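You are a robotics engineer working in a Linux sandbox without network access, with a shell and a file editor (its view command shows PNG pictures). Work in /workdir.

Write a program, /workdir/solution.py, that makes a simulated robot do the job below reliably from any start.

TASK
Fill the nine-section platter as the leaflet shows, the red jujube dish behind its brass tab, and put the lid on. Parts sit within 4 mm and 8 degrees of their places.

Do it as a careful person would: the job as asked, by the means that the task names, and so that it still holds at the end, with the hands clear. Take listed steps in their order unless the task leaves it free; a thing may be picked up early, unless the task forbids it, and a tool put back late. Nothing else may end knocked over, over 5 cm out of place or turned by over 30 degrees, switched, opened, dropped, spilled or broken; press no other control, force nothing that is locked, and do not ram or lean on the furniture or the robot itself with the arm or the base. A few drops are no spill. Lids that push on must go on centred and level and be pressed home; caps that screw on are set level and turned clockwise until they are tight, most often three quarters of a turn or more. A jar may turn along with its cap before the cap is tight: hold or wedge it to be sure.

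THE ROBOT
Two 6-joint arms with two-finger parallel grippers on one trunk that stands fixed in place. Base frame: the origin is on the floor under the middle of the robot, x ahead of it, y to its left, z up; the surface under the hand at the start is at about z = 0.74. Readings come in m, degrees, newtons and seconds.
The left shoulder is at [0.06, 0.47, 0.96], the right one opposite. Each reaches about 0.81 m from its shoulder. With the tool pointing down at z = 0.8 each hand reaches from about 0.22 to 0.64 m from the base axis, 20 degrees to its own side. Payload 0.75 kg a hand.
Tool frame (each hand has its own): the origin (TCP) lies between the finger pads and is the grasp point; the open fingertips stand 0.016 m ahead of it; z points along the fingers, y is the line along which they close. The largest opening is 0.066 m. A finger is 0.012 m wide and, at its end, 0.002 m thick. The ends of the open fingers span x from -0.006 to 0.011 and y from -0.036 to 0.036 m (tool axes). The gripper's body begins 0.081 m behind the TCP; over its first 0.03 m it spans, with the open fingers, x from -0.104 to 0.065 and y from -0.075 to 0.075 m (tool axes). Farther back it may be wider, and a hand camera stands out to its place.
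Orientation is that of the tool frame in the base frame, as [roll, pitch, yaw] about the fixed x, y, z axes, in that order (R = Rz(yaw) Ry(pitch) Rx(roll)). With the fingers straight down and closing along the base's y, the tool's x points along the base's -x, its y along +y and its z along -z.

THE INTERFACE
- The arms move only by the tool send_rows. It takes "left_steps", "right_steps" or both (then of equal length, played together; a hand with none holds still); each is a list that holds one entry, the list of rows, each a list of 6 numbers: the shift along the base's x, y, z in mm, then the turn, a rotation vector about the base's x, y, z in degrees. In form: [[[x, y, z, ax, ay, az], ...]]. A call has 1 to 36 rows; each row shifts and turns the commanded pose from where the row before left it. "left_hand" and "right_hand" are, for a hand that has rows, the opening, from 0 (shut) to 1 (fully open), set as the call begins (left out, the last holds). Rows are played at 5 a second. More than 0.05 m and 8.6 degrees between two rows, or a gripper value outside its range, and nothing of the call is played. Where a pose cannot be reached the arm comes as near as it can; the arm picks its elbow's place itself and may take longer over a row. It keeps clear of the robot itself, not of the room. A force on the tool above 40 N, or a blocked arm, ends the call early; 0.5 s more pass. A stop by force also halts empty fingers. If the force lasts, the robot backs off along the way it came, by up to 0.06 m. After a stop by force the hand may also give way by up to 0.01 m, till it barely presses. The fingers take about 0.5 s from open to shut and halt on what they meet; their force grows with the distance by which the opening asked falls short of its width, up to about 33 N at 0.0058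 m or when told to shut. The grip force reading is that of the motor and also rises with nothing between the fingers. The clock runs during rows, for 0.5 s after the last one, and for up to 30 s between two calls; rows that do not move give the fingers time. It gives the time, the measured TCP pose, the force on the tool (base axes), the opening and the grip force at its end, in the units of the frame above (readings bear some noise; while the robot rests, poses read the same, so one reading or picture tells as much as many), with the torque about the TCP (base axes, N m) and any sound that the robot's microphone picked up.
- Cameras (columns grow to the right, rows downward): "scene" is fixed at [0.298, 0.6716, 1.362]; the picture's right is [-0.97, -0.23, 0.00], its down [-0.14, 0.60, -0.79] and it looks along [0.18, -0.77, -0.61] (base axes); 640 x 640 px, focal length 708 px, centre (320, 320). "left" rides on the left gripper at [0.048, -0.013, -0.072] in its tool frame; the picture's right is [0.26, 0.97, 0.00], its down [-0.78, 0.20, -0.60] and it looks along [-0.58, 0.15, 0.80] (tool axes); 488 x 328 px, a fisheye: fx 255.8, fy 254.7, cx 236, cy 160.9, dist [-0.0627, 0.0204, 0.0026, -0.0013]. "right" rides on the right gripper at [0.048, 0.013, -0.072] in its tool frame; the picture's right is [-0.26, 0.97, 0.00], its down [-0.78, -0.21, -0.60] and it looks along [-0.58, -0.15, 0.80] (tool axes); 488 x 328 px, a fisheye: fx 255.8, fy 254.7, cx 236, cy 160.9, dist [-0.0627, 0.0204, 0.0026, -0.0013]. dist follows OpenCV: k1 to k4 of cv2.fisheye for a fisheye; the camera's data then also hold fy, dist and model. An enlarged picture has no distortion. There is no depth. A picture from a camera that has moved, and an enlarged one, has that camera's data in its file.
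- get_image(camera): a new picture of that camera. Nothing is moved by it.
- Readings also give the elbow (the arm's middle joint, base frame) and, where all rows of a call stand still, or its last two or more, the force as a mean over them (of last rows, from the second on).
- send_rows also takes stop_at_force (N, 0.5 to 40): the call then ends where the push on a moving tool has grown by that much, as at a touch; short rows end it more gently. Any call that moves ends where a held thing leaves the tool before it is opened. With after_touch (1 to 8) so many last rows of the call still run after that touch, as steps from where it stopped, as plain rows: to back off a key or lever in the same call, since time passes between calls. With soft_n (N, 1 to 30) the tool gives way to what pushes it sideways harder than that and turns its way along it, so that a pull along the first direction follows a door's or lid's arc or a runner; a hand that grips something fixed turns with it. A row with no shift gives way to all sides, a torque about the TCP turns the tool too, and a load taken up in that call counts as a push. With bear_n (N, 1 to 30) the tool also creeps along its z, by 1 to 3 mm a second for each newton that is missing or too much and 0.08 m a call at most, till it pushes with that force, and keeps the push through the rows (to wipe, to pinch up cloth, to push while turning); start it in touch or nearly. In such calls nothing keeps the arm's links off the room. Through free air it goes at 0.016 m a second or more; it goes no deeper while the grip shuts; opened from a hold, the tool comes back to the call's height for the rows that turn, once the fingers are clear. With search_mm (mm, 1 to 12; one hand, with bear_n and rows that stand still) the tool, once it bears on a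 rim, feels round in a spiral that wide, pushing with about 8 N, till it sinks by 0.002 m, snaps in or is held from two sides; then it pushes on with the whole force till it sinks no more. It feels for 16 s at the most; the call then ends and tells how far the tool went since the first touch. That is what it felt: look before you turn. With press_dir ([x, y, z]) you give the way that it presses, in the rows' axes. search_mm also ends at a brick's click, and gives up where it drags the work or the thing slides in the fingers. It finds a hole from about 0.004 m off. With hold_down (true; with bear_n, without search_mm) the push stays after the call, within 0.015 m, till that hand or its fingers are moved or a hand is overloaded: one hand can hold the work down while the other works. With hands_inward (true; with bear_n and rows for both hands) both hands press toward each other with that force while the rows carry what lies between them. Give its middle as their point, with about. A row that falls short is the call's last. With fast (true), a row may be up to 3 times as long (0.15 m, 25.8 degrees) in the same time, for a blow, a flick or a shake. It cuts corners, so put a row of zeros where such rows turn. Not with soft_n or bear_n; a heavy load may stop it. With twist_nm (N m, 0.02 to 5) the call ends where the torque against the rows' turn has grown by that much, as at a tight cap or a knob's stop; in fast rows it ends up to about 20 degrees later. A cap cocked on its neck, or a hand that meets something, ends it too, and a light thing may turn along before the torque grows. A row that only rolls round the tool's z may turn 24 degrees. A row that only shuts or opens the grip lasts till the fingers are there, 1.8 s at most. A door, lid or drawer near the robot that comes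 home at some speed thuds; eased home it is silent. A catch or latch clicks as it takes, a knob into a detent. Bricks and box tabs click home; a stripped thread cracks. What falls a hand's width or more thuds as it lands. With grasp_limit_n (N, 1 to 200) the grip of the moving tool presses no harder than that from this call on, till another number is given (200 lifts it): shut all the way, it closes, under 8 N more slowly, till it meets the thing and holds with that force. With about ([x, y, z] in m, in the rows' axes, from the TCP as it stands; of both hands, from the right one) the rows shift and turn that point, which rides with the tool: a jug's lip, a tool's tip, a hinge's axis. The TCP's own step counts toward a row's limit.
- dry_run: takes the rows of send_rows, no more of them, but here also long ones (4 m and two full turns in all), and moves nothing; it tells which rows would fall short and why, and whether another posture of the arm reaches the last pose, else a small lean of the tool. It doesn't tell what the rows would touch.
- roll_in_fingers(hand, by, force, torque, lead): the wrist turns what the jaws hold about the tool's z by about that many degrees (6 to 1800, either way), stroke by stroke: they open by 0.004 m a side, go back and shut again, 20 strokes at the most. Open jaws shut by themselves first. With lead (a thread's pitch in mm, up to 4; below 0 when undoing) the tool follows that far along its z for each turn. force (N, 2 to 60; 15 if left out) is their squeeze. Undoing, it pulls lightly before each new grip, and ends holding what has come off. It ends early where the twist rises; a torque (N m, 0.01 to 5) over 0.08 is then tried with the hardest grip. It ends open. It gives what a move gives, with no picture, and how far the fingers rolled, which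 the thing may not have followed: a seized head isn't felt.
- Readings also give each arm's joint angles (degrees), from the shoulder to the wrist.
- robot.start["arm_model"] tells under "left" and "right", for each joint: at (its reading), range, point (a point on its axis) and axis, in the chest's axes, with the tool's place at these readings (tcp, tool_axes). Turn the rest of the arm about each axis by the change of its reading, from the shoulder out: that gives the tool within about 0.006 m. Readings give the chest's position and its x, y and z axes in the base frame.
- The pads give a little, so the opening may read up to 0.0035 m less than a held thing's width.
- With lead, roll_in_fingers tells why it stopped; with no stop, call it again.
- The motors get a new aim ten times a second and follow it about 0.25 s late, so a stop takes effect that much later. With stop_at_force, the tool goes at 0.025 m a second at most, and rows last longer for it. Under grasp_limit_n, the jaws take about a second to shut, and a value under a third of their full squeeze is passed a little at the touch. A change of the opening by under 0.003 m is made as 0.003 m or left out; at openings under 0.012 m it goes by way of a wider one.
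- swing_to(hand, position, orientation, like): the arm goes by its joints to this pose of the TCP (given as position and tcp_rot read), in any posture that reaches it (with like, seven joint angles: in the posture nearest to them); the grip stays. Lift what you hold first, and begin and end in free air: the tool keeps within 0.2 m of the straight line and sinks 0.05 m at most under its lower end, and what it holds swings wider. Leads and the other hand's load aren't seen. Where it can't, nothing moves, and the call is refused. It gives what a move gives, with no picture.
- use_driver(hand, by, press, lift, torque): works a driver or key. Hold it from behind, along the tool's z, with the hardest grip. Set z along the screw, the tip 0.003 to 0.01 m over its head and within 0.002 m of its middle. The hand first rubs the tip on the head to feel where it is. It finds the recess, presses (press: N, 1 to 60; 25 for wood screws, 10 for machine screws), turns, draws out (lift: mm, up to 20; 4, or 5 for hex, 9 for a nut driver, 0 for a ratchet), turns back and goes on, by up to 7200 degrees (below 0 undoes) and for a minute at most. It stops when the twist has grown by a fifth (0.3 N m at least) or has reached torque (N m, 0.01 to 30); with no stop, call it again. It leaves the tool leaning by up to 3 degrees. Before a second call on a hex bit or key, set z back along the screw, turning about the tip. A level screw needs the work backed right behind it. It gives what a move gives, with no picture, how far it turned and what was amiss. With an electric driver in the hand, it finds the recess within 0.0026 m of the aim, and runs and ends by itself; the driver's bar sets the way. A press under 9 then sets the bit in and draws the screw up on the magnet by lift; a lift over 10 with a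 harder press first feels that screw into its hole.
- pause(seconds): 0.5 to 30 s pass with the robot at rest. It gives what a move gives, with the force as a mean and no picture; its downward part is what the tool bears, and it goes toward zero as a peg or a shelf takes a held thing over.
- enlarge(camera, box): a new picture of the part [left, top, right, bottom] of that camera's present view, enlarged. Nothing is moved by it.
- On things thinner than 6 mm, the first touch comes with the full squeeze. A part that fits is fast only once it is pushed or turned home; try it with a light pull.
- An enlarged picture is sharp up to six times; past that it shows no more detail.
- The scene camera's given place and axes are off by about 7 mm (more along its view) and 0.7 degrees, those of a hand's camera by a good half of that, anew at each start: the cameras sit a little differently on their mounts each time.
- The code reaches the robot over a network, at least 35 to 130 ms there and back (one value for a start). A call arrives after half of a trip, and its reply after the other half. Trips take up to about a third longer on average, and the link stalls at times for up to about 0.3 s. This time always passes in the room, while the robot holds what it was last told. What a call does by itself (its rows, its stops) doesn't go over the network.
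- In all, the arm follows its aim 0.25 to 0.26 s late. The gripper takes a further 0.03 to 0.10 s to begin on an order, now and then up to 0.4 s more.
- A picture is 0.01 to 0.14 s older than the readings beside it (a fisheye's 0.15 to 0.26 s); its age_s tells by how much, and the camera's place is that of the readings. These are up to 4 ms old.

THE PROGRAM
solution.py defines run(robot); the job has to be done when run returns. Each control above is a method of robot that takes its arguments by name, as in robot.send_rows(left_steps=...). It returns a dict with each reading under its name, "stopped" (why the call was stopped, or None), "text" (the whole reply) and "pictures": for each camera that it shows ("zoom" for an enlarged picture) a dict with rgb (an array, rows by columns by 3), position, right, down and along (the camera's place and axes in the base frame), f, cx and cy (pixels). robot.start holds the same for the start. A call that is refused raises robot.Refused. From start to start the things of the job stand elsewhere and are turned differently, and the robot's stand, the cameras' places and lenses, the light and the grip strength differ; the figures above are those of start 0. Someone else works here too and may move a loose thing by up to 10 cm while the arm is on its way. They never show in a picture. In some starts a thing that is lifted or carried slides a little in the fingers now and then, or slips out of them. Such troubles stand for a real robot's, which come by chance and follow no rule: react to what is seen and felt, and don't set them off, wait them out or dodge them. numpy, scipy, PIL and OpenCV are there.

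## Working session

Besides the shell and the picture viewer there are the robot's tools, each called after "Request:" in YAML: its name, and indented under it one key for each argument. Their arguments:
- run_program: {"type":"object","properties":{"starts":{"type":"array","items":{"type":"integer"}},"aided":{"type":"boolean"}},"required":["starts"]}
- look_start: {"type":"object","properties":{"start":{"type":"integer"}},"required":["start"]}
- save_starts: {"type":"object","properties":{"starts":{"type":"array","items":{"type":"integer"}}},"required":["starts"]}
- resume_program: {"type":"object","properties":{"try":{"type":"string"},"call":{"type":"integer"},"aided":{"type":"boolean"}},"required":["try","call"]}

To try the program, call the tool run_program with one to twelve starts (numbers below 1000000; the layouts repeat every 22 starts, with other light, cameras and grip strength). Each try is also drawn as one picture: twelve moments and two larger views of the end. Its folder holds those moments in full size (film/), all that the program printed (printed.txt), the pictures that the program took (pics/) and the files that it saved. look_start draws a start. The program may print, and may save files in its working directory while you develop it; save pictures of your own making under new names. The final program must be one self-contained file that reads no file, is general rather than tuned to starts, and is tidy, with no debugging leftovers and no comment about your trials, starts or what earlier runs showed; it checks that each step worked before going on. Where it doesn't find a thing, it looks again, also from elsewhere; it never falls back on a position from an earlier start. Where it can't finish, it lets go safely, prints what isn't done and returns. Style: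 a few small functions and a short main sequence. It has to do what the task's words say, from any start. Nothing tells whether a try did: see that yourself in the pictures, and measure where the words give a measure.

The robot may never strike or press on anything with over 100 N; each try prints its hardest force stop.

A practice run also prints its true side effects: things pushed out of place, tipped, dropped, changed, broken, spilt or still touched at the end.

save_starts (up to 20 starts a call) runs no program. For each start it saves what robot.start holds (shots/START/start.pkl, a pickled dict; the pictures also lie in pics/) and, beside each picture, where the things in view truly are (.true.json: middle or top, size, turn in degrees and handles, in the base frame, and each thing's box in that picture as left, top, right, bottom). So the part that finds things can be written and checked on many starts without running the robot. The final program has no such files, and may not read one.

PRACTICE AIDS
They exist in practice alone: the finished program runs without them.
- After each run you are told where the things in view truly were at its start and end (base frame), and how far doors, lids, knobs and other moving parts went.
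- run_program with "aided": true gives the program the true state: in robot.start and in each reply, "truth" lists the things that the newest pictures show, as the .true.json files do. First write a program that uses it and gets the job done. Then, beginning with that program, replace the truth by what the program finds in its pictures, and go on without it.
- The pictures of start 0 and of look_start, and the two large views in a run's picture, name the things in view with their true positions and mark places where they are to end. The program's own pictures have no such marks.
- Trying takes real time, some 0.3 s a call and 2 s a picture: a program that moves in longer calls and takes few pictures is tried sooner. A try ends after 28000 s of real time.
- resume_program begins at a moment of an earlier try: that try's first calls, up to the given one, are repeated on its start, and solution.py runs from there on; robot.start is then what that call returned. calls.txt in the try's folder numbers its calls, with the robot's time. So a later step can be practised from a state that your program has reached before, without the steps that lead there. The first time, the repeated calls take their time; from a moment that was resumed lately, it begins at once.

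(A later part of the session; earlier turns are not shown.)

```bash
cd /workdir; mkdir -p dev; cat > dev/mont.py <<'E'
import pickle, numpy as np, cv2, sys
def S(i): return pickle.load(open(f'/workdir/shots/{i}/start.pkl','rb'))
for name,rg in (('a',range(0,6)),('b',range(6,12)),('c',range(12,18)),('d',range(18,24))):
    ims=[S(i)['pictures']['scene']['rgb'] for i in rg]
    m=np.vstack([np.hstack(ims[:3]),np.hstack(ims[3:])])
    cv2.imwrite(f'/workdir/dev/m_{name}.png',m[...,::-1])
E
python3 dev/mont.py
python3 - <<'E'
import json,pickle
for i in range(24):
    t={}
    for c in ('scene','left','right'):
        for x in json.load(open(f'/workdir/shots/{i}/pics/000_{c}.true.json'))['things']: t[x['name']]=x
    s=pickle.load(open(f'/workdir/shots/{i}/start.pkl','rb'))
    print(i,'L',s['left_position'],'R',s['right_position'],'cam',s['pictures']['scene']['position'],s['pictures']['scene']['f'], s['chest position'])
    for n,x in sorted(t.items()): print('    ',n,x['centre'],x['size'],x['yaw'],x['foot_top_z'], {k:v for k,v in x.items() if k not in('name','centre','size','yaw','foot_top_z','box','tilt')})
E
```

```text
0 L [0.3409, 0.0954, 1.0428] R [0.3799, -0.2548, 1.0355] cam [0.298  0.6716 1.362 ] 708.4 [0.0001, 0.0002, 0.96]
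     black bean dish [0.619, 0.27, 0.767] [0.072, 0.059, 0.04] -94.0 [0.747, 0.787] {}
     chestnut dish [0.525, 0.27, 0.767] [0.072, 0.059, 0.04] -94.0 [0.747, 0.787] {}
     eight-sided platter [0.534, -0.045, 0.757] [0.208, 0.224, 0.034] -87.0 [0.74, 0.774] {}
     ginkgo dish [0.437, 0.14, 0.767] [0.072, 0.059, 0.04] 100.0 [0.747, 0.787] {}
     jujube dish [0.525, 0.16, 0.767] [0.072, 0.059, 0.04] -87.0 [0.747, 0.787] {}
     persimmon dish [0.445, -0.235, 0.767] [0.072, 0.059, 0.04] -89.0 [0.747, 0.787] {}
     pine nut dish [0.539, -0.239, 0.767] [0.072, 0.059, 0.04] -96.0 [0.747, 0.787] {}
     platter lid [0.52, -0.425, 0.779] [0.208, 0.208, 0.079] -90.0 [0.74, 0.819] {}
     pumpkin seed dish [0.431, 0.27, 0.767] [0.072, 0.059, 0.04] -88.0 [0.747, 0.787] {}
     rice sweet dish [0.608, 0.149, 0.775] [0.058, 0.058, 0.056] 152.0 [0.747, 0.803] {}
     slim dish tray [0.539, -0.239, 0.745] [0.115, 0.29, 0.011] -92.0 [0.74, 0.751] {}
     sweet potato dish [0.633, -0.243, 0.767] [0.072, 0.059, 0.04] -89.0 [0.747, 0.787] {}
     wide dish tray [0.525, 0.215, 0.745] [0.24, 0.29, 0.011] -90.0 [0.74, 0.751] {}
1 L [0.3493, 0.0609, 1.019] R [0.3533, -0.2243, 1.0494] cam [ 0.2443 -0.8312  1.4397] 674.4 [0.0, -0.0001, 0.96]
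     black bean dish [0.619, 0.27, 0.767] [0.072, 0.059, 0.04] -94.0 [0.747, 0.787] {}
     chestnut dish [0.525, 0.27, 0.767] [0.072, 0.059, 0.04] -94.0 [0.747, 0.787] {}
     eight-sided platter [0.533, -0.035, 0.757] [0.208, 0.224, 0.034] -95.0 [0.74, 0.774] {}
     ginkgo dish [0.431, 0.16, 0.767] [0.072, 0.059, 0.04] -88.0 [0.747, 0.787] {}
     jujube dish [0.525, 0.16, 0.767] [0.072, 0.059, 0.04] -87.0 [0.747, 0.787] {}
     persimmon dish [0.431, -0.23, 0.767] [0.072, 0.059, 0.04] -87.0 [0.747, 0.787] {}
     pine nut dish [0.525, -0.23, 0.767] [0.072, 0.059, 0.04] -94.0 [0.747, 0.787] {}
     platter lid [0.528, -0.412, 0.779] [0.208, 0.208, 0.079] -87.0 [0.74, 0.819] {}
     pumpkin seed dish [0.431, 0.27, 0.767] [0.072, 0.059, 0.04] -88.0 [0.747, 0.787] {}
     rice sweet dish [0.619, 0.16, 0.775] [0.058, 0.058, 0.056] -88.0 [0.747, 0.803] {}
     slim dish tray [0.525, -0.23, 0.745] [0.115, 0.29, 0.011] -90.0 [0.74, 0.751] {}
     sweet potato dish [0.619, -0.23, 0.767] [0.072, 0.059, 0.04] -87.0 [0.747, 0.787] {}
     wide dish tray [0.525, 0.215, 0.745] [0.24, 0.29, 0.011] -90.0 [0.74, 0.751] {}
2 L [0.3523, 0.0391, 0.9997] R [0.4068, -0.3398, 1.0579] cam [-0.1379  0.9984  1.9582] 879.2 [0.0001, -0.0001, 0.9599]
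     black bean dish [0.614, 0.212, 0.767] [0.072, 0.059, 0.04] -96.0 [0.747, 0.787] {}
     chestnut dish [0.52, 0.215, 0.767] [0.072, 0.059, 0.04] -96.0 [0.747, 0.787] {}
     eight-sided platter [0.523, -0.088, 0.757] [0.208, 0.224, 0.034] -90.0 [0.74, 0.774] {}
     ginkgo dish [0.422, 0.109, 0.767] [0.072, 0.059, 0.04] -90.0 [0.747, 0.787] {}
     jujube dish [0.516, 0.105, 0.767] [0.072, 0.059, 0.04] -89.0 [0.747, 0.787] {}
     persimmon dish [0.416, -0.274, 0.767] [0.072, 0.059, 0.04] -86.0 [0.747, 0.787] {}
     pine nut dish [0.51, -0.273, 0.767] [0.072, 0.059, 0.04] -93.0 [0.747, 0.787] {}
     platter lid [0.516, -0.467, 0.779] [0.208, 0.208, 0.079] -92.0 [0.74, 0.819] {}
     pumpkin seed dish [0.426, 0.219, 0.767] [0.072, 0.059, 0.04] -90.0 [0.747, 0.787] {}
     rice sweet dish [0.61, 0.102, 0.775] [0.058, 0.058, 0.056] -90.0 [0.747, 0.803] {}
     slim dish tray [0.51, -0.273, 0.745] [0.115, 0.29, 0.011] -89.0 [0.74, 0.751] {}
     sweet potato dish [0.604, -0.271, 0.767] [0.072, 0.059, 0.04] -86.0 [0.747, 0.787] {}
     wide dish tray [0.518, 0.16, 0.745] [0.24, 0.29, 0.011] -92.0 [0.74, 0.751] {}
3 L [0.3368, 0.1088, 0.9818] R [0.3702, -0.1939, 1.011] cam [-0.1843 -0.8164  1.7656] 778.3 [0.0001, 0.0002, 0.9599]
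     black bean dish [0.636, 0.278, 0.767] [0.072, 0.059, 0.04] -50.0 [0.747, 0.787] {}
     chestnut dish [0.525, 0.27, 0.767] [0.072, 0.059, 0.04] -94.0 [0.747, 0.787] {}
     eight-sided platter [0.531, -0.037, 0.757] [0.208, 0.224, 0.034] -86.0 [0.74, 0.774] {}
     ginkgo dish [0.431, 0.16, 0.767] [0.072, 0.059, 0.04] -88.0 [0.747, 0.787] {}
     jujube dish [0.525, 0.16, 0.767] [0.072, 0.059, 0.04] -87.0 [0.747, 0.787] {}
     persimmon dish [0.441, -0.246, 0.767] [0.072, 0.059, 0.04] -85.0 [0.747, 0.787] {}
     pine nut dish [0.535, -0.242, 0.767] [0.072, 0.059, 0.04] -92.0 [0.747, 0.787] {}
     platter lid [0.52, -0.425, 0.779] [0.208, 0.208, 0.079] -90.0 [0.74, 0.819] {}
     pumpkin seed dish [0.431, 0.27, 0.767] [0.072, 0.059, 0.04] -88.0 [0.747, 0.787] {}
     rice sweet dish [0.619, 0.16, 0.775] [0.058, 0.058, 0.056] -88.0 [0.747, 0.803] {}
     slim dish tray [0.535, -0.242, 0.745] [0.115, 0.29, 0.011] -88.0 [0.74, 0.751] {}
     sweet potato dish [0.613, -0.222, 0.767] [0.072, 0.059, 0.04] 82.0 [0.747, 0.787] {}
     wide dish tray [0.525, 0.215, 0.745] [0.24, 0.29, 0.011] -90.0 [0.74, 0.751] {}
4 L [0.3426, 0.0866, 0.9999] R [0.3549, -0.275, 1.0484] cam [0.0816 0.5416 1.9451] 879.2 [-0.0, -0.0, 0.96]
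     black bean dish [0.613, 0.279, 0.767] [0.072, 0.059, 0.04] -89.0 [0.747, 0.787] {}
     chestnut dish [0.52, 0.271, 0.767] [0.072, 0.059, 0.04] -89.0 [0.747, 0.787] {}
     eight-sided platter [0.533, -0.051, 0.757] [0.208, 0.224, 0.034] -90.0 [0.74, 0.774] {}
     ginkgo dish [0.435, 0.153, 0.767] [0.072, 0.059, 0.04] -83.0 [0.747, 0.787] {}
     jujube dish [0.529, 0.161, 0.767] [0.072, 0.059, 0.04] -82.0 [0.747, 0.787] {}
     persimmon dish [0.431, -0.23, 0.767] [0.072, 0.059, 0.04] -87.0 [0.747, 0.787] {}
     pine nut dish [0.525, -0.23, 0.767] [0.072, 0.059, 0.04] -94.0 [0.747, 0.787] {}
     platter lid [0.52, -0.425, 0.779] [0.208, 0.208, 0.079] -90.0 [0.74, 0.819] {}
     pumpkin seed dish [0.426, 0.263, 0.767] [0.072, 0.059, 0.04] -83.0 [0.747, 0.787] {}
     rice sweet dish [0.623, 0.169, 0.775] [0.058, 0.058, 0.056] -83.0 [0.747, 0.803] {}
     slim dish tray [0.525, -0.23, 0.745] [0.115, 0.29, 0.011] -90.0 [0.74, 0.751] {}
     sweet potato dish [0.628, -0.256, 0.767] [0.072, 0.059, 0.04] -116.0 [0.747, 0.787] {}
     wide dish tray [0.524, 0.216, 0.745] [0.24, 0.29, 0.011] -85.0 [0.74, 0.751] {}
5 L [0.3438, 0.0842, 1.0335] R [0.3859, -0.2569, 1.025] cam [0.2412 0.591  1.498 ] 755.0 [0.0, 0.0001, 0.96]
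     black bean dish [0.614, 0.28, 0.767] [0.072, 0.059, 0.04] -90.0 [0.747, 0.787] {}
     chestnut dish [0.52, 0.274, 0.767] [0.072, 0.059, 0.04] -90.0 [0.747, 0.787] {}
     eight-sided platter [0.526, -0.036, 0.757] [0.208, 0.224, 0.034] -89.0 [0.74, 0.774] {}
     ginkgo dish [0.434, 0.158, 0.767] [0.072, 0.059, 0.04] -84.0 [0.747, 0.787] {}
     jujube dish [0.527, 0.164, 0.767] [0.072, 0.059, 0.04] -83.0 [0.747, 0.787] {}
     persimmon dish [0.434, -0.221, 0.767] [0.072, 0.059, 0.04] -90.0 [0.747, 0.787] {}
     pine nut dish [0.528, -0.226, 0.767] [0.072, 0.059, 0.04] -97.0 [0.747, 0.787] {}
     platter lid [0.537, -0.42, 0.779] [0.208, 0.208, 0.079] -85.0 [0.74, 0.819] {}
     pumpkin seed dish [0.426, 0.268, 0.767] [0.072, 0.059, 0.04] -84.0 [0.747, 0.787] {}
     rice sweet dish [0.621, 0.171, 0.775] [0.058, 0.058, 0.056] -84.0 [0.747, 0.803] {}
     slim dish tray [0.528, -0.226, 0.745] [0.115, 0.29, 0.011] -93.0 [0.74, 0.751] {}
     sweet potato dish [0.637, -0.249, 0.767] [0.072, 0.059, 0.04] -94.0 [0.747, 0.787] {}
     wide dish tray [0.524, 0.219, 0.745] [0.24, 0.29, 0.011] -86.0 [0.74, 0.751] {}
6 L [0.2861, 0.0486, 1.0516] R [0.328, -0.2993, 1.0661] cam [0.2654 0.5995 1.3909] 766.9 [-0.0001, 0.0001, 0.96]
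     black bean dish [0.669, 0.22, 0.767] [0.072, 0.059, 0.04] -94.0 [0.747, 0.787] {}
     chestnut dish [0.575, 0.22, 0.767] [0.072, 0.059, 0.04] -94.0 [0.747, 0.787] {}
     eight-sided platter [0.563, -0.099, 0.757] [0.208, 0.224, 0.034] -89.0 [0.74, 0.774] {}
     ginkgo dish [0.479, 0.097, 0.767] [0.072, 0.059, 0.04] 79.0 [0.747, 0.787] {}
     jujube dish [0.565, 0.107, 0.767] [0.072, 0.059, 0.04] -91.0 [0.747, 0.787] {}
     persimmon dish [0.481, -0.28, 0.767] [0.072, 0.059, 0.04] -87.0 [0.747, 0.787] {}
     pine nut dish [0.575, -0.28, 0.767] [0.072, 0.059, 0.04] -94.0 [0.747, 0.787] {}
     platter lid [0.567, -0.476, 0.779] [0.208, 0.208, 0.079] -84.0 [0.74, 0.819] {}
     pumpkin seed dish [0.481, 0.22, 0.767] [0.072, 0.059, 0.04] -88.0 [0.747, 0.787] {}
     rice sweet dish [0.669, 0.11, 0.775] [0.058, 0.058, 0.056] -88.0 [0.747, 0.803] {}
     slim dish tray [0.575, -0.28, 0.745] [0.115, 0.29, 0.011] -90.0 [0.74, 0.751] {}
     sweet potato dish [0.669, -0.28, 0.767] [0.072, 0.059, 0.04] -87.0 [0.747, 0.787] {}
     wide dish tray [0.575, 0.165, 0.745] [0.24, 0.29, 0.011] -90.0 [0.74, 0.751] {}
7 L [0.2862, 0.0485, 1.0652] R [0.4323, -0.3188, 1.0266] cam [0.1817 0.6583 1.3745] 773.3 [0.0001, 0.0001, 0.9598]
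     black bean dish [0.619, 0.27, 0.767] [0.072, 0.059, 0.04] -94.0 [0.747, 0.787] {}
     chestnut dish [0.525, 0.27, 0.767] [0.072, 0.059, 0.04] -94.0 [0.747, 0.787] {}
     eight-sided platter [0.532, -0.046, 0.757] [0.208, 0.224, 0.034] -92.0 [0.74, 0.774] {}
     ginkgo dish [0.431, 0.16, 0.767] [0.072, 0.059, 0.04] -88.0 [0.747, 0.787] {}
     jujube dish [0.525, 0.16, 0.767] [0.072, 0.059, 0.04] -87.0 [0.747, 0.787] {}
     persimmon dish [0.414, -0.236, 0.767] [0.072, 0.059, 0.04] -85.0 [0.747, 0.787] {}
     pine nut dish [0.508, -0.234, 0.767] [0.072, 0.059, 0.04] -92.0 [0.747, 0.787] {}
     platter lid [0.552, -0.425, 0.779] [0.208, 0.208, 0.079] -89.0 [0.74, 0.819] {}
     pumpkin seed dish [0.431, 0.27, 0.767] [0.072, 0.059, 0.04] -88.0 [0.747, 0.787] {}
     rice sweet dish [0.619, 0.16, 0.775] [0.058, 0.058, 0.056] -88.0 [0.747, 0.803] {}
     slim dish tray [0.508, -0.234, 0.745] [0.115, 0.29, 0.011] -88.0 [0.74, 0.751] {}
     sweet potato dish [0.602, -0.231, 0.767] [0.072, 0.059, 0.04] -85.0 [0.747, 0.787] {}
     wide dish tray [0.525, 0.215, 0.745] [0.24, 0.29, 0.011] -90.0 [0.74, 0.751] {}
8 L [0.4171, 0.7688, 0.9802] R [0.3314, -0.1253, 1.0563] cam [0.0205 0.8373 1.6596] 692.4 [-0.0001, -0.0001, 0.96]
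     black bean dish [0.673, 0.311, 0.767] [0.072, 0.059, 0.04] -98.0 [0.747, 0.787] {}
     chestnut dish [0.579, 0.317, 0.767] [0.072, 0.059, 0.04] -98.0 [0.747, 0.787] {}
     eight-sided platter [0.56, 0.01, 0.757] [0.208, 0.224, 0.034] -90.0 [0.74, 0.774] {}
     ginkgo dish [0.478, 0.213, 0.767] [0.072, 0.059, 0.04] -92.0 [0.747, 0.787] {}
     jujube dish [0.572, 0.207, 0.767] [0.072, 0.059, 0.04] -91.0 [0.747, 0.787] {}
     persimmon dish [0.465, -0.189, 0.767] [0.072, 0.059, 0.04] -82.0 [0.747, 0.787] {}
     pine nut dish [0.558, -0.181, 0.767] [0.072, 0.059, 0.04] -89.0 [0.747, 0.787] {}
     platter lid [0.607, -0.375, 0.779] [0.208, 0.208, 0.079] -91.0 [0.74, 0.819] {}
     pumpkin seed dish [0.485, 0.322, 0.767] [0.072, 0.059, 0.04] -92.0 [0.747, 0.787] {}
     rice sweet dish [0.666, 0.201, 0.775] [0.058, 0.058, 0.056] -92.0 [0.747, 0.803] {}
     slim dish tray [0.558, -0.181, 0.745] [0.115, 0.29, 0.011] -85.0 [0.74, 0.751] {}
     sweet potato dish [0.652, -0.173, 0.767] [0.072, 0.059, 0.04] -82.0 [0.747, 0.787] {}
9 L [0.3365, 0.1112, 1.0461] R [0.3752, -0.1852, 1.0208] cam [ 0.0399 -1.0878  1.616 ] 879.2 [-0.0002, 0.0001, 0.9599]
     black bean dish [0.619, 0.27, 0.767] [0.072, 0.059, 0.04] -94.0 [0.747, 0.787] {}
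     chestnut dish [0.525, 0.27, 0.767] [0.072, 0.059, 0.04] -94.0 [0.747, 0.787] {}
     eight-sided platter [0.533, -0.035, 0.757] [0.208, 0.224, 0.034] -86.0 [0.74, 0.774] {}
     ginkgo dish [0.431, 0.16, 0.767] [0.072, 0.059, 0.04] -88.0 [0.747, 0.787] {}
     jujube dish [0.525, 0.16, 0.767] [0.072, 0.059, 0.04] -87.0 [0.747, 0.787] {}
     persimmon dish [0.437, -0.244, 0.767] [0.072, 0.059, 0.04] -178.0 [0.747, 0.787] {}
     pine nut dish [0.537, -0.23, 0.767] [0.072, 0.059, 0.04] -93.0 [0.747, 0.787] {}
     platter lid [0.52, -0.425, 0.779] [0.208, 0.208, 0.079] -90.0 [0.74, 0.819] {}
     pumpkin seed dish [0.431, 0.27, 0.767] [0.072, 0.059, 0.04] -88.0 [0.747, 0.787] {}
     rice sweet dish [0.619, 0.16, 0.775] [0.058, 0.058, 0.056] -88.0 [0.747, 0.803] {}
     slim dish tray [0.537, -0.23, 0.745] [0.115, 0.29, 0.011] -89.0 [0.74, 0.751] {}
     sweet potato dish [0.631, -0.229, 0.767] [0.072, 0.059, 0.04] -86.0 [0.747, 0.787] {}
     wide dish tray [0.525, 0.215, 0.745] [0.24, 0.29, 0.011] -90.0 [0.74, 0.751] {}
10 L [0.2819, 0.0702, 1.0782] R [0.3488, -0.2317, 1.0805] cam [0.2168 0.5716 1.4944] 763.4 [-0.0001, -0.0, 0.9602]
     black bean dish [0.619, 0.264, 0.767] [0.072, 0.059, 0.04] -95.0 [0.747, 0.787] {}
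     chestnut dish [0.525, 0.265, 0.767] [0.072, 0.059, 0.04] -95.0 [0.747, 0.787] {}
     eight-sided platter [0.51, -0.04, 0.757] [0.208, 0.224, 0.034] -90.0 [0.74, 0.774] {}
     ginkgo dish [0.429, 0.157, 0.767] [0.072, 0.059, 0.04] -89.0 [0.747, 0.787] {}
     jujube dish [0.523, 0.155, 0.767] [0.072, 0.059, 0.04] -88.0 [0.747, 0.787] {}
     persimmon dish [0.402, -0.22, 0.767] [0.072, 0.059, 0.04] -88.0 [0.747, 0.787] {}
     pine nut dish [0.496, -0.222, 0.767] [0.072, 0.059, 0.04] -95.0 [0.747, 0.787] {}
     platter lid [0.506, -0.42, 0.779] [0.208, 0.208, 0.079] -80.0 [0.74, 0.819] {}
     pumpkin seed dish [0.431, 0.267, 0.767] [0.072, 0.059, 0.04] -89.0 [0.747, 0.787] {}
     rice sweet dish [0.617, 0.154, 0.775] [0.058, 0.058, 0.056] -89.0 [0.747, 0.803] {}
     slim dish tray [0.497, -0.222, 0.745] [0.115, 0.29, 0.011] -91.0 [0.74, 0.751] {}
     sweet potato dish [0.606, -0.214, 0.767] [0.072, 0.059, 0.04] -144.0 [0.746, 0.789] {}
     wide dish tray [0.524, 0.21, 0.745] [0.24, 0.29, 0.011] -91.0 [0.74, 0.751] {}
11 L [0.4172, 0.767, 0.9754] R [0.3203, -0.1505, 1.0155] cam [-0.6219  1.2738  1.8653] 879.2 [0.0001, 0.0001, 0.96]
     black bean dish [0.676, 0.309, 0.767] [0.072, 0.059, 0.04] -97.0 [0.747, 0.787] {}
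     chestnut dish [0.583, 0.313, 0.767] [0.072, 0.059, 0.04] -97.0 [0.747, 0.787] {}
     eight-sided platter [0.569, 0.005, 0.757] [0.208, 0.224, 0.034] -91.0 [0.74, 0.774] {}
     ginkgo dish [0.484, 0.207, 0.767] [0.072, 0.059, 0.04] -91.0 [0.747, 0.787] {}
     jujube dish [0.578, 0.203, 0.767] [0.072, 0.059, 0.04] -90.0 [0.747, 0.787] {}
     persimmon dish [0.481, -0.18, 0.767] [0.072, 0.059, 0.04] -87.0 [0.747, 0.787] {}
     pine nut dish [0.575, -0.18, 0.767] [0.072, 0.059, 0.04] -94.0 [0.747, 0.787] {}
     platter lid [0.57, -0.375, 0.779] [0.208, 0.208, 0.079] -90.0 [0.74, 0.819] {}
     pumpkin seed dish [0.489, 0.317, 0.767] [0.072, 0.059, 0.04] -91.0 [0.747, 0.787] {}
     rice sweet dish [0.672, 0.199, 0.775] [0.058, 0.058, 0.056] -91.0 [0.747, 0.803] {}
     slim dish tray [0.575, -0.18, 0.745] [0.115, 0.29, 0.011] -90.0 [0.74, 0.751] {}
     sweet potato dish [0.665, -0.207, 0.767] [0.072, 0.059, 0.04] 117.0 [0.747, 0.787] {}
12 L [0.2823, 0.068, 1.0582] R [0.382, -0.2712, 1.0227] cam [-0.3368 -1.145   1.9759] 879.2 [-0.0, -0.0001, 0.9598]
     black bean dish [0.63, 0.266, 0.767] [0.072, 0.059, 0.04] -96.0 [0.747, 0.787] {}
     chestnut dish [0.536, 0.27, 0.767] [0.072, 0.059, 0.04] -96.0 [0.747, 0.787] {}
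     eight-sided platter [0.541, -0.047, 0.757] [0.208, 0.224, 0.034] -91.0 [0.74, 0.774] {}
     ginkgo dish [0.437, 0.164, 0.767] [0.072, 0.059, 0.04] -90.0 [0.747, 0.787] {}
     jujube dish [0.531, 0.16, 0.767] [0.072, 0.059, 0.04] -89.0 [0.747, 0.787] {}
     persimmon dish [0.431, -0.23, 0.767] [0.072, 0.059, 0.04] -87.0 [0.747, 0.787] {}
     pine nut dish [0.525, -0.23, 0.767] [0.072, 0.059, 0.04] -94.0 [0.747, 0.787] {}
     platter lid [0.518, -0.419, 0.779] [0.208, 0.208, 0.079] -93.0 [0.74, 0.819] {}
     pumpkin seed dish [0.442, 0.274, 0.767] [0.072, 0.059, 0.04] -90.0 [0.747, 0.787] {}
     rice sweet dish [0.636, 0.146, 0.775] [0.058, 0.058, 0.056] -153.0 [0.747, 0.803] {}
     slim dish tray [0.525, -0.23, 0.745] [0.115, 0.29, 0.011] -90.0 [0.74, 0.751] {}
     sweet potato dish [0.619, -0.23, 0.767] [0.072, 0.059, 0.04] -87.0 [0.747, 0.787] {}
     wide dish tray [0.533, 0.215, 0.745] [0.24, 0.29, 0.011] -92.0 [0.74, 0.751] {}
13 L [0.2871, 0.0444, 1.0838] R [0.3569, -0.2186, 1.0689] cam [ 0.0259 -0.7533  1.9316] 834.7 [0.0, -0.0002, 0.96]
     black bean dish [0.634, 0.26, 0.767] [0.072, 0.059, 0.04] -79.0 [0.747, 0.787] {}
     chestnut dish [0.525, 0.27, 0.767] [0.072, 0.059, 0.04] -94.0 [0.747, 0.787] {}
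     eight-sided platter [0.517, -0.04, 0.757] [0.208, 0.224, 0.034] -88.0 [0.74, 0.774] {}
     ginkgo dish [0.431, 0.16, 0.767] [0.072, 0.059, 0.04] -88.0 [0.747, 0.787] {}
     jujube dish [0.525, 0.16, 0.767] [0.072, 0.059, 0.04] -87.0 [0.747, 0.787] {}
     persimmon dish [0.405, -0.233, 0.767] [0.072, 0.059, 0.04] -87.0 [0.747, 0.787] {}
     pine nut dish [0.499, -0.233, 0.767] [0.072, 0.059, 0.04] -94.0 [0.747, 0.787] {}
     platter lid [0.516, -0.427, 0.779] [0.208, 0.208, 0.079] -88.0 [0.74, 0.819] {}
     pumpkin seed dish [0.431, 0.27, 0.767] [0.072, 0.059, 0.04] -88.0 [0.747, 0.787] {}
     rice sweet dish [0.619, 0.16, 0.775] [0.058, 0.058, 0.056] -88.0 [0.747, 0.803] {}
     slim dish tray [0.499, -0.233, 0.745] [0.115, 0.29, 0.011] -90.0 [0.74, 0.751] {}
     sweet potato dish [0.593, -0.233, 0.767] [0.072, 0.059, 0.04] -87.0 [0.747, 0.787] {}
14 L [0.3386, 0.7036, 1.0152] R [0.3318, -0.1226, 1.037] cam [0.3052 0.7821 1.7455] 879.2 [0.0, -0.0, 0.9601]
     black bean dish [0.674, 0.318, 0.767] [0.072, 0.059, 0.04] -91.0 [0.747, 0.787] {}
     chestnut dish [0.58, 0.314, 0.767] [0.072, 0.059, 0.04] -91.0 [0.747, 0.787] {}
     eight-sided platter [0.568, 0.007, 0.757] [0.208, 0.224, 0.034] -91.0 [0.74, 0.774] {}
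     ginkgo dish [0.491, 0.199, 0.767] [0.072, 0.059, 0.04] -85.0 [0.747, 0.787] {}
     jujube dish [0.585, 0.204, 0.767] [0.072, 0.059, 0.04] -84.0 [0.747, 0.787] {}
     persimmon dish [0.485, -0.176, 0.767] [0.072, 0.059, 0.04] -86.0 [0.747, 0.787] {}
     pine nut dish [0.579, -0.175, 0.767] [0.072, 0.059, 0.04] -93.0 [0.747, 0.787] {}
     platter lid [0.599, -0.369, 0.779] [0.208, 0.208, 0.079] -86.0 [0.74, 0.819] {}
     pumpkin seed dish [0.486, 0.309, 0.767] [0.072, 0.059, 0.04] -85.0 [0.747, 0.787] {}
     rice sweet dish [0.679, 0.208, 0.775] [0.058, 0.058, 0.056] -85.0 [0.747, 0.803] {}
     slim dish tray [0.579, -0.175, 0.745] [0.115, 0.29, 0.011] -89.0 [0.74, 0.751] {}
     sweet potato dish [0.673, -0.174, 0.767] [0.072, 0.059, 0.04] -86.0 [0.747, 0.787] {}
15 L [0.3353, 0.1144, 0.9904] R [0.336, -0.2493, 1.0587] cam [0.3585 0.5609 1.534 ] 687.0 [0.0001, -0.0, 0.9599]
     black bean dish [0.619, 0.27, 0.767] [0.072, 0.059, 0.04] -94.0 [0.747, 0.787] {}
     chestnut dish [0.525, 0.27, 0.767] [0.072, 0.059, 0.04] -94.0 [0.747, 0.787] {}
     eight-sided platter [0.54, -0.035, 0.757] [0.208, 0.224, 0.034] -92.0 [0.74, 0.774] {}
     ginkgo dish [0.431, 0.16, 0.767] [0.072, 0.059, 0.04] -88.0 [0.747, 0.787] {}
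     jujube dish [0.526, 0.137, 0.767] [0.072, 0.059, 0.04] -135.0 [0.747, 0.787] {}
     persimmon dish [0.416, -0.241, 0.767] [0.072, 0.059, 0.04] -81.0 [0.747, 0.787] {}
     pine nut dish [0.509, -0.231, 0.767] [0.072, 0.059, 0.04] -88.0 [0.747, 0.787] {}
     platter lid [0.52, -0.425, 0.779] [0.208, 0.208, 0.079] -90.0 [0.74, 0.819] {}
     pumpkin seed dish [0.431, 0.27, 0.767] [0.072, 0.059, 0.04] -88.0 [0.747, 0.787] {}
     rice sweet dish [0.634, 0.161, 0.775] [0.058, 0.058, 0.056] -107.0 [0.747, 0.803] {}
     slim dish tray [0.509, -0.231, 0.745] [0.115, 0.29, 0.011] -84.0 [0.74, 0.751] {}
     sweet potato dish [0.602, -0.22, 0.767] [0.072, 0.059, 0.04] -81.0 [0.747, 0.787] {}
     wide dish tray [0.525, 0.215, 0.745] [0.24, 0.29, 0.011] -90.0 [0.74, 0.751] {}
16 L [0.286, 0.0496, 1.0446] R [0.3043, -0.181, 1.0738] cam [ 0.0712 -1.1193  1.6066] 879.2 [-0.0001, -0.0, 0.96]
     black bean dish [0.629, 0.271, 0.767] [0.072, 0.059, 0.04] -96.0 [0.747, 0.787] {}
     chestnut dish [0.535, 0.274, 0.767] [0.072, 0.059, 0.04] -96.0 [0.747, 0.787] {}
     eight-sided platter [0.539, -0.032, 0.757] [0.208, 0.224, 0.034] -89.0 [0.74, 0.774] {}
     ginkgo dish [0.437, 0.168, 0.767] [0.072, 0.059, 0.04] -90.0 [0.747, 0.787] {}
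     jujube dish [0.531, 0.164, 0.767] [0.072, 0.059, 0.04] -89.0 [0.747, 0.787] {}
     persimmon dish [0.421, -0.235, 0.767] [0.072, 0.059, 0.04] -82.0 [0.747, 0.787] {}
     pine nut dish [0.514, -0.226, 0.767] [0.072, 0.059, 0.04] -89.0 [0.747, 0.787] {}
     platter lid [0.545, -0.421, 0.779] [0.208, 0.208, 0.079] -92.0 [0.74, 0.819] {}
     pumpkin seed dish [0.441, 0.278, 0.767] [0.072, 0.059, 0.04] -90.0 [0.747, 0.787] {}
     rice sweet dish [0.625, 0.161, 0.775] [0.058, 0.058, 0.056] -90.0 [0.747, 0.803] {}
     slim dish tray [0.514, -0.226, 0.745] [0.115, 0.29, 0.011] -85.0 [0.74, 0.751] {}
     sweet potato dish [0.608, -0.218, 0.767] [0.072, 0.059, 0.04] -82.0 [0.747, 0.787] {}
     wide dish tray [0.533, 0.219, 0.745] [0.24, 0.29, 0.011] -92.0 [0.74, 0.751] {}
17 L [0.3423, 0.6997, 1.0465] R [0.3552, -0.2208, 1.0538] cam [-0.1048  0.88    1.9483] 879.2 [0.0, -0.0002, 0.96]
     black bean dish [0.669, 0.315, 0.767] [0.072, 0.059, 0.04] -92.0 [0.747, 0.787] {}
     chestnut dish [0.575, 0.311, 0.767] [0.072, 0.059, 0.04] -92.0 [0.747, 0.787] {}
     eight-sided platter [0.575, 0.001, 0.757] [0.208, 0.224, 0.034] -91.0 [0.74, 0.774] {}
     ginkgo dish [0.486, 0.197, 0.767] [0.072, 0.059, 0.04] -86.0 [0.747, 0.787] {}
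     jujube dish [0.58, 0.201, 0.767] [0.072, 0.059, 0.04] -85.0 [0.747, 0.787] {}
     persimmon dish [0.465, -0.193, 0.767] [0.072, 0.059, 0.04] -83.0 [0.747, 0.787] {}
     pine nut dish [0.559, -0.187, 0.767] [0.072, 0.059, 0.04] -90.0 [0.747, 0.787] {}
     platter lid [0.57, -0.377, 0.779] [0.208, 0.208, 0.079] -89.0 [0.74, 0.819] {}
     pumpkin seed dish [0.481, 0.307, 0.767] [0.072, 0.059, 0.04] -86.0 [0.747, 0.787] {}
     rice sweet dish [0.674, 0.205, 0.775] [0.058, 0.058, 0.056] -86.0 [0.747, 0.803] {}
     slim dish tray [0.559, -0.187, 0.745] [0.115, 0.29, 0.011] -86.0 [0.74, 0.751] {}
     sweet potato dish [0.652, -0.181, 0.767] [0.072, 0.059, 0.04] -83.0 [0.747, 0.787] {}
18 L [0.3444, 0.0831, 1.0089] R [0.3526, -0.2254, 1.0515] cam [-0.0346  0.5404  1.8917] 879.2 [-0.0002, -0.0001, 0.9599]
     black bean dish [0.621, 0.256, 0.767] [0.072, 0.059, 0.04] -96.0 [0.747, 0.787] {}
     chestnut dish [0.528, 0.259, 0.767] [0.072, 0.059, 0.04] -96.0 [0.747, 0.787] {}
     eight-sided platter [0.52, -0.05, 0.757] [0.208, 0.224, 0.034] -91.0 [0.74, 0.774] {}
     ginkgo dish [0.43, 0.152, 0.767] [0.072, 0.059, 0.04] -90.0 [0.747, 0.787] {}
     jujube dish [0.524, 0.149, 0.767] [0.072, 0.059, 0.04] -89.0 [0.747, 0.787] {}
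     persimmon dish [0.419, -0.233, 0.767] [0.072, 0.059, 0.04] -90.0 [0.747, 0.787] {}
     pine nut dish [0.513, -0.238, 0.767] [0.072, 0.059, 0.04] -97.0 [0.747, 0.787] {}
     platter lid [0.52, -0.425, 0.779] [0.208, 0.208, 0.079] -90.0 [0.74, 0.819] {}
     pumpkin seed dish [0.434, 0.262, 0.767] [0.072, 0.059, 0.04] -90.0 [0.747, 0.787] {}
     rice sweet dish [0.618, 0.146, 0.775] [0.058, 0.058, 0.056] -90.0 [0.747, 0.803] {}
     slim dish tray [0.513, -0.238, 0.745] [0.115, 0.29, 0.011] -93.0 [0.74, 0.751] {}
     sweet potato dish [0.607, -0.243, 0.767] [0.072, 0.059, 0.04] -90.0 [0.747, 0.787] {}
     wide dish tray [0.526, 0.204, 0.745] [0.24, 0.29, 0.011] -92.0 [0.74, 0.751] {}
19 L [0.4154, 0.7682, 0.9789] R [0.358, -0.217, 1.0515] cam [0.0791 0.7643 1.7424] 686.9 [0.0001, 0.0001, 0.96]
     black bean dish [0.679, 0.318, 0.767] [0.072, 0.059, 0.04] -91.0 [0.747, 0.787] {}
     chestnut dish [0.585, 0.313, 0.767] [0.072, 0.059, 0.04] -91.0 [0.747, 0.787] {}
     eight-sided platter [0.56, 0.01, 0.757] [0.208, 0.224, 0.034] -90.0 [0.74, 0.774] {}
     ginkgo dish [0.496, 0.199, 0.767] [0.072, 0.059, 0.04] -85.0 [0.747, 0.787] {}
     jujube dish [0.59, 0.203, 0.767] [0.072, 0.059, 0.04] -84.0 [0.747, 0.787] {}
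     persimmon dish [0.469, -0.173, 0.767] [0.072, 0.059, 0.04] -86.0 [0.747, 0.787] {}
     pine nut dish [0.563, -0.171, 0.767] [0.072, 0.059, 0.04] -93.0 [0.747, 0.787] {}
     platter lid [0.568, -0.378, 0.779] [0.208, 0.208, 0.079] -78.0 [0.74, 0.819] {}
     pumpkin seed dish [0.491, 0.309, 0.767] [0.072, 0.059, 0.04] -85.0 [0.747, 0.787] {}
     rice sweet dish [0.684, 0.208, 0.775] [0.058, 0.058, 0.056] -85.0 [0.747, 0.803] {}
     slim dish tray [0.563, -0.171, 0.745] [0.115, 0.29, 0.011] -89.0 [0.74, 0.751] {}
     sweet potato dish [0.657, -0.169, 0.767] [0.072, 0.059, 0.04] -86.0 [0.747, 0.787] {}
20 L [0.3774, 0.6439, 0.969] R [0.3802, -0.2917, 0.9933] cam [-0.0505  0.5983  1.7138] 879.2 [0.0001, 0.0001, 0.96]
     black bean dish [0.621, 0.223, 0.767] [0.072, 0.059, 0.04] -91.0 [0.747, 0.787] {}
     chestnut dish [0.527, 0.218, 0.767] [0.072, 0.059, 0.04] -91.0 [0.747, 0.787] {}
     eight-sided platter [0.51, -0.09, 0.757] [0.208, 0.224, 0.034] -90.0 [0.74, 0.774] {}
     ginkgo dish [0.439, 0.103, 0.767] [0.072, 0.059, 0.04] -85.0 [0.747, 0.787] {}
     jujube dish [0.533, 0.108, 0.767] [0.072, 0.059, 0.04] -84.0 [0.747, 0.787] {}
     persimmon dish [0.443, -0.271, 0.767] [0.072, 0.059, 0.04] -90.0 [0.747, 0.787] {}
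     pine nut dish [0.537, -0.275, 0.767] [0.072, 0.059, 0.04] -97.0 [0.747, 0.787] {}
     platter lid [0.519, -0.47, 0.779] [0.208, 0.208, 0.079] -97.0 [0.74, 0.819] {}
     pumpkin seed dish [0.433, 0.213, 0.767] [0.072, 0.059, 0.04] -85.0 [0.747, 0.787] {}
     rice sweet dish [0.627, 0.113, 0.775] [0.058, 0.058, 0.056] -85.0 [0.747, 0.803] {}
     slim dish tray [0.537, -0.275, 0.745] [0.115, 0.29, 0.011] -93.0 [0.74, 0.751] {}
     sweet potato dish [0.631, -0.279, 0.767] [0.072, 0.059, 0.04] -90.0 [0.747, 0.787] {}
21 L [0.3446, 0.0815, 1.0379] R [0.3424, -0.2996, 1.0062] cam [ 0.0396 -0.7988  1.9374] 827.0 [-0.0002, 0.0001, 0.96]
     black bean dish [0.619, 0.22, 0.767] [0.072, 0.059, 0.04] -94.0 [0.747, 0.787] {}
     chestnut dish [0.525, 0.22, 0.767] [0.072, 0.059, 0.04] -94.0 [0.747, 0.787] {}
     eight-sided platter [0.522, -0.084, 0.757] [0.208, 0.224, 0.034] -89.0 [0.74, 0.774] {}
     ginkgo dish [0.431, 0.11, 0.767] [0.072, 0.059, 0.04] -88.0 [0.747, 0.787] {}
     jujube dish [0.525, 0.11, 0.767] [0.072, 0.059, 0.04] -87.0 [0.747, 0.787] {}
     persimmon dish [0.431, -0.271, 0.767] [0.072, 0.059, 0.04] -86.0 [0.747, 0.787] {}
     pine nut dish [0.525, -0.269, 0.767] [0.072, 0.059, 0.04] -93.0 [0.747, 0.787] {}
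     platter lid [0.524, -0.465, 0.779] [0.208, 0.208, 0.079] -94.0 [0.74, 0.819] {}
     pumpkin seed dish [0.431, 0.22, 0.767] [0.072, 0.059, 0.04] -88.0 [0.747, 0.787] {}
     rice sweet dish [0.619, 0.11, 0.775] [0.058, 0.058, 0.056] -88.0 [0.747, 0.803] {}
     slim dish tray [0.525, -0.269, 0.745] [0.115, 0.29, 0.011] -89.0 [0.74, 0.751] {}
     sweet potato dish [0.619, -0.267, 0.767] [0.072, 0.059, 0.04] -86.0 [0.747, 0.787] {}
     wide dish tray [0.525, 0.165, 0.745] [0.24, 0.29, 0.011] -90.0 [0.74, 0.751] {}
22 L [0.3427, 0.0883, 1.0289] R [0.3803, -0.234, 1.0122] cam [0.0562 1.259  1.774 ] 879.2 [-0.0, -0.0001, 0.9599]
     black bean dish [0.619, 0.27, 0.767] [0.072, 0.059, 0.04] -94.0 [0.747, 0.787] {}
     chestnut dish [0.525, 0.27, 0.767] [0.072, 0.059, 0.04] -94.0 [0.747, 0.787] {}
     eight-sided platter [0.534, -0.045, 0.757] [0.208, 0.224, 0.034] -87.0 [0.74, 0.774] {}
     ginkgo dish [0.437, 0.14, 0.767] [0.072, 0.059, 0.04] 100.0 [0.747, 0.787] {}
     jujube dish [0.525, 0.16, 0.767] [0.072, 0.059, 0.04] -87.0 [0.747, 0.787] {}
     persimmon dish [0.445, -0.235, 0.767] [0.072, 0.059, 0.04] -89.0 [0.747, 0.787] {}
     pine nut dish [0.539, -0.239, 0.767] [0.072, 0.059, 0.04] -96.0 [0.747, 0.787] {}
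     platter lid [0.52, -0.425, 0.779] [0.208, 0.208, 0.079] -90.0 [0.74, 0.819] {}
     pumpkin seed dish [0.431, 0.27, 0.767] [0.072, 0.059, 0.04] -88.0 [0.747, 0.787] {}
     rice sweet dish [0.608, 0.149, 0.775] [0.058, 0.058, 0.056] 152.0 [0.747, 0.803] {}
     slim dish tray [0.539, -0.239, 0.745] [0.115, 0.29, 0.011] -92.0 [0.74, 0.751] {}
     sweet potato dish [0.633, -0.243, 0.767] [0.072, 0.059, 0.04] -89.0 [0.747, 0.787] {}
     wide dish tray [0.525, 0.215, 0.745] [0.24, 0.29, 0.011] -90.0 [0.74, 0.751] {}
23 L [0.2822, 0.0693, 1.0841] R [0.365, -0.2051, 1.0245] cam [0.2183 0.4576 1.6049] 768.2 [0.0, 0.0001, 0.96]
     black bean dish [0.619, 0.27, 0.767] [0.072, 0.059, 0.04] -94.0 [0.747, 0.787] {}
     chestnut dish [0.525, 0.27, 0.767] [0.072, 0.059, 0.04] -94.0 [0.747, 0.787] {}
     eight-sided platter [0.533, -0.035, 0.757] [0.208, 0.224, 0.034] -95.0 [0.74, 0.774] {}
     ginkgo dish [0.431, 0.16, 0.767] [0.072, 0.059, 0.04] -88.0 [0.747, 0.787] {}
     jujube dish [0.525, 0.16, 0.767] [0.072, 0.059, 0.04] -87.0 [0.747, 0.787] {}
     persimmon dish [0.431, -0.23, 0.767] [0.072, 0.059, 0.04] -87.0 [0.747, 0.787] {}
     pine nut dish [0.525, -0.23, 0.767] [0.072, 0.059, 0.04] -94.0 [0.747, 0.787] {}
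     platter lid [0.528, -0.412, 0.779] [0.208, 0.208, 0.079] -87.0 [0.74, 0.819] {}
     pumpkin seed dish [0.431, 0.27, 0.767] [0.072, 0.059, 0.04] -88.0 [0.747, 0.787] {}
     rice sweet dish [0.619, 0.16, 0.775] [0.058, 0.058, 0.056] -88.0 [0.747, 0.803] {}
     slim dish tray [0.525, -0.23, 0.745] [0.115, 0.29, 0.011] -90.0 [0.74, 0.751] {}
     sweet potato dish [0.619, -0.23, 0.767] [0.072, 0.059, 0.04] -87.0 [0.747, 0.787] {}
     wide dish tray [0.525, 0.215, 0.745] [0.24, 0.29, 0.011] -90.0 [0.74, 0.751] {}
```

View /workdir/dev/m_a.png

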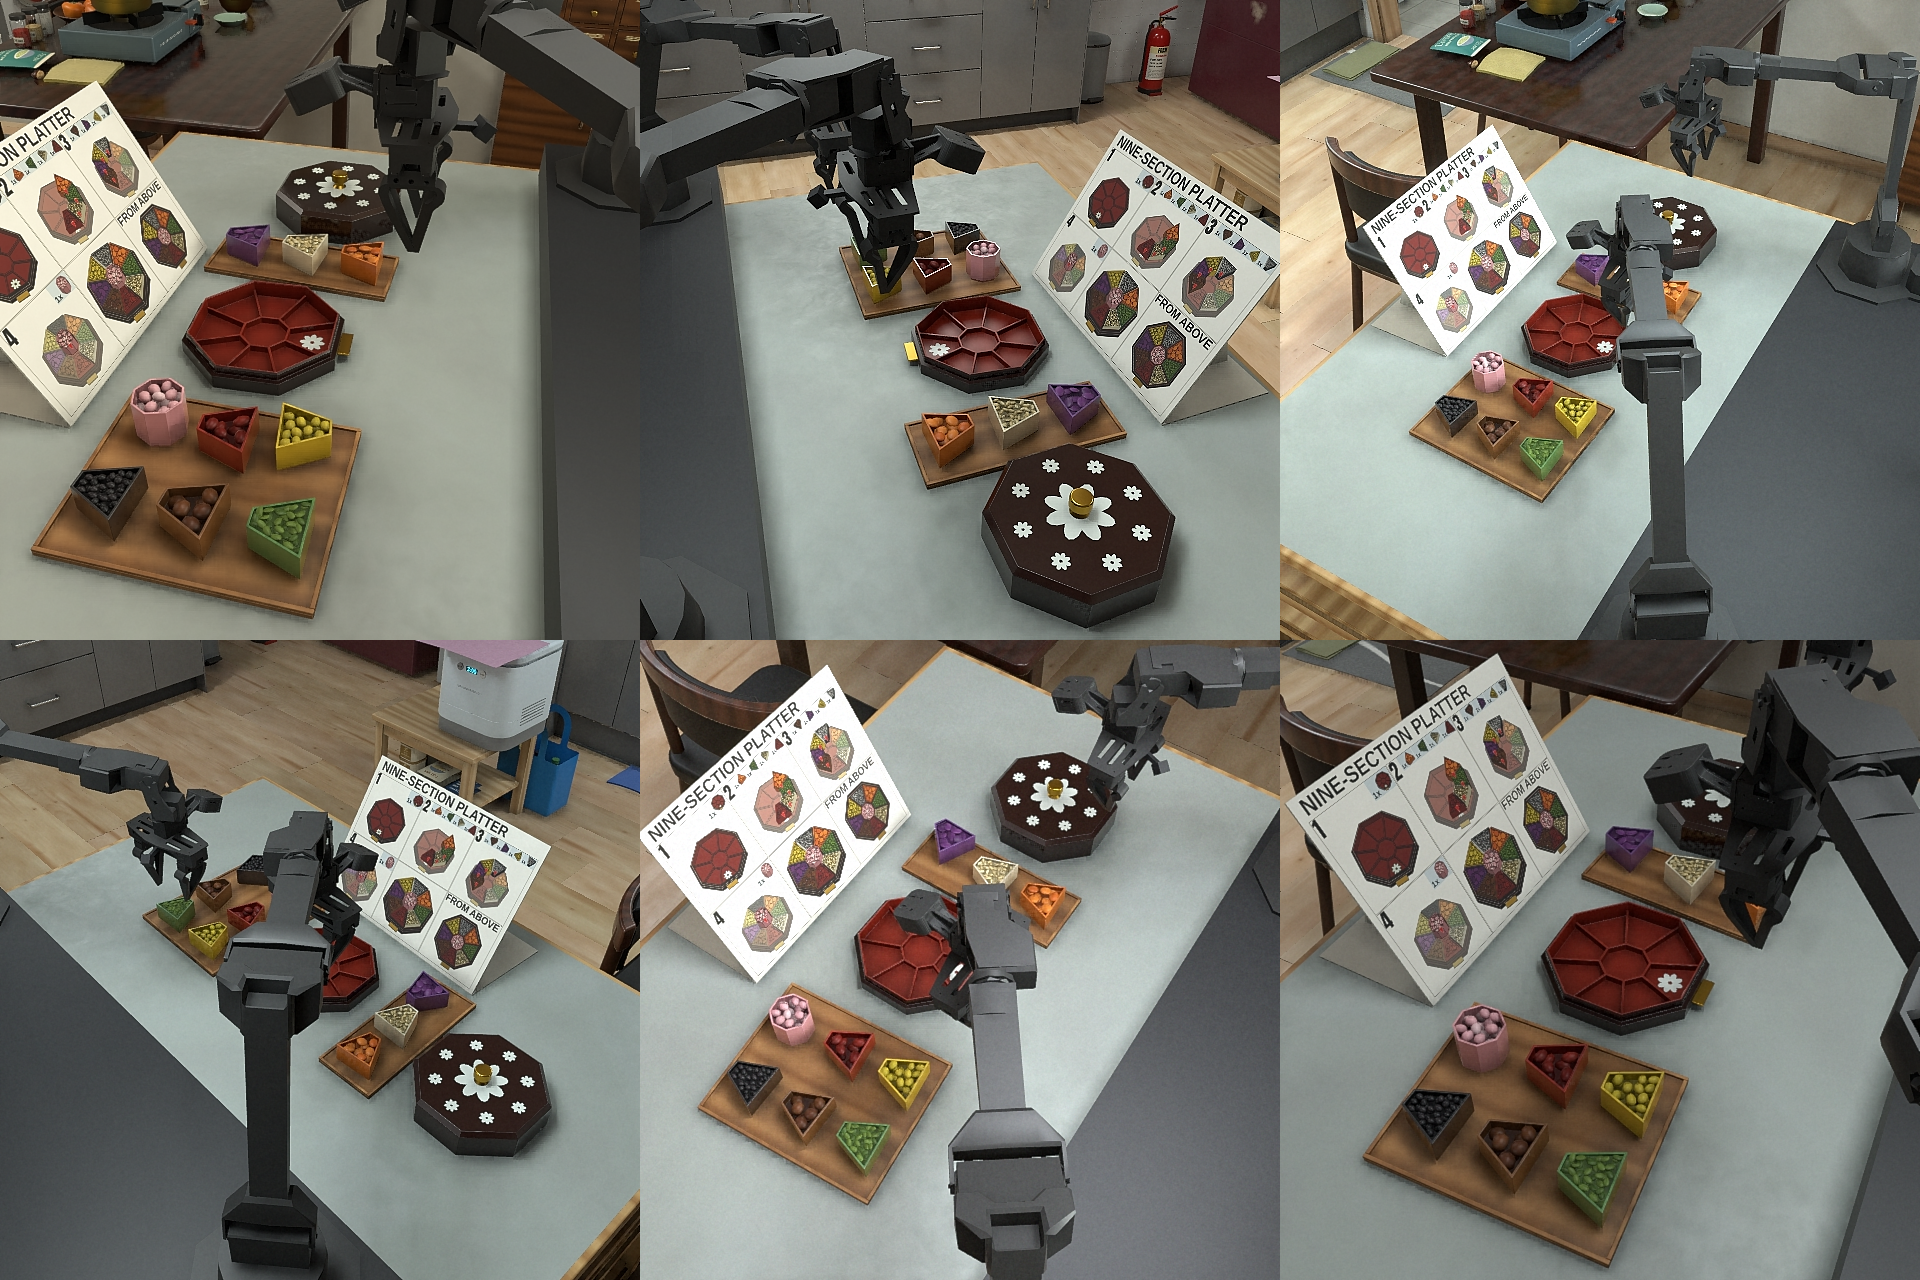

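```bash
cd /workdir; cat > solution.py <<'E'
import numpy as np
def run(robot):
    for box in ([380,120,640,420],[480,310,570,400],[430,250,520,350],[490,200,600,290],[570,240,640,330],[260,280,420,400],[280,370,470,480],[340,430,550,640],[260,210,380,310]):
        r=robot.enlarge(camera='scene',box=box)
        p=r['pictures']['zoom']
        print({k:(v if k!='rgb' else v.shape) for k,v in p.items()})
    print(r['text'])
    r=robot.enlarge(camera='left',box=[150,60,350,230])
    p=r['pictures']['zoom']
    print({k:(v if k!='rgb' else v.shape) for k,v in p.items()})
    print(r['text'])
    print(dir(robot))
    r=robot.get_image(camera='left')
    print(r['text'], r.keys())
    r=robot.send_rows(left_steps=[[[10,0,0,0,0,0]]*5])
    print(r['text'], r.keys(), r['pictures'].keys())
    r=robot.dry_run(left_steps=[[[400,0,-200,0,0,0]]])
    print(r['text'], r.keys())
E
```

```text
(no output)
```

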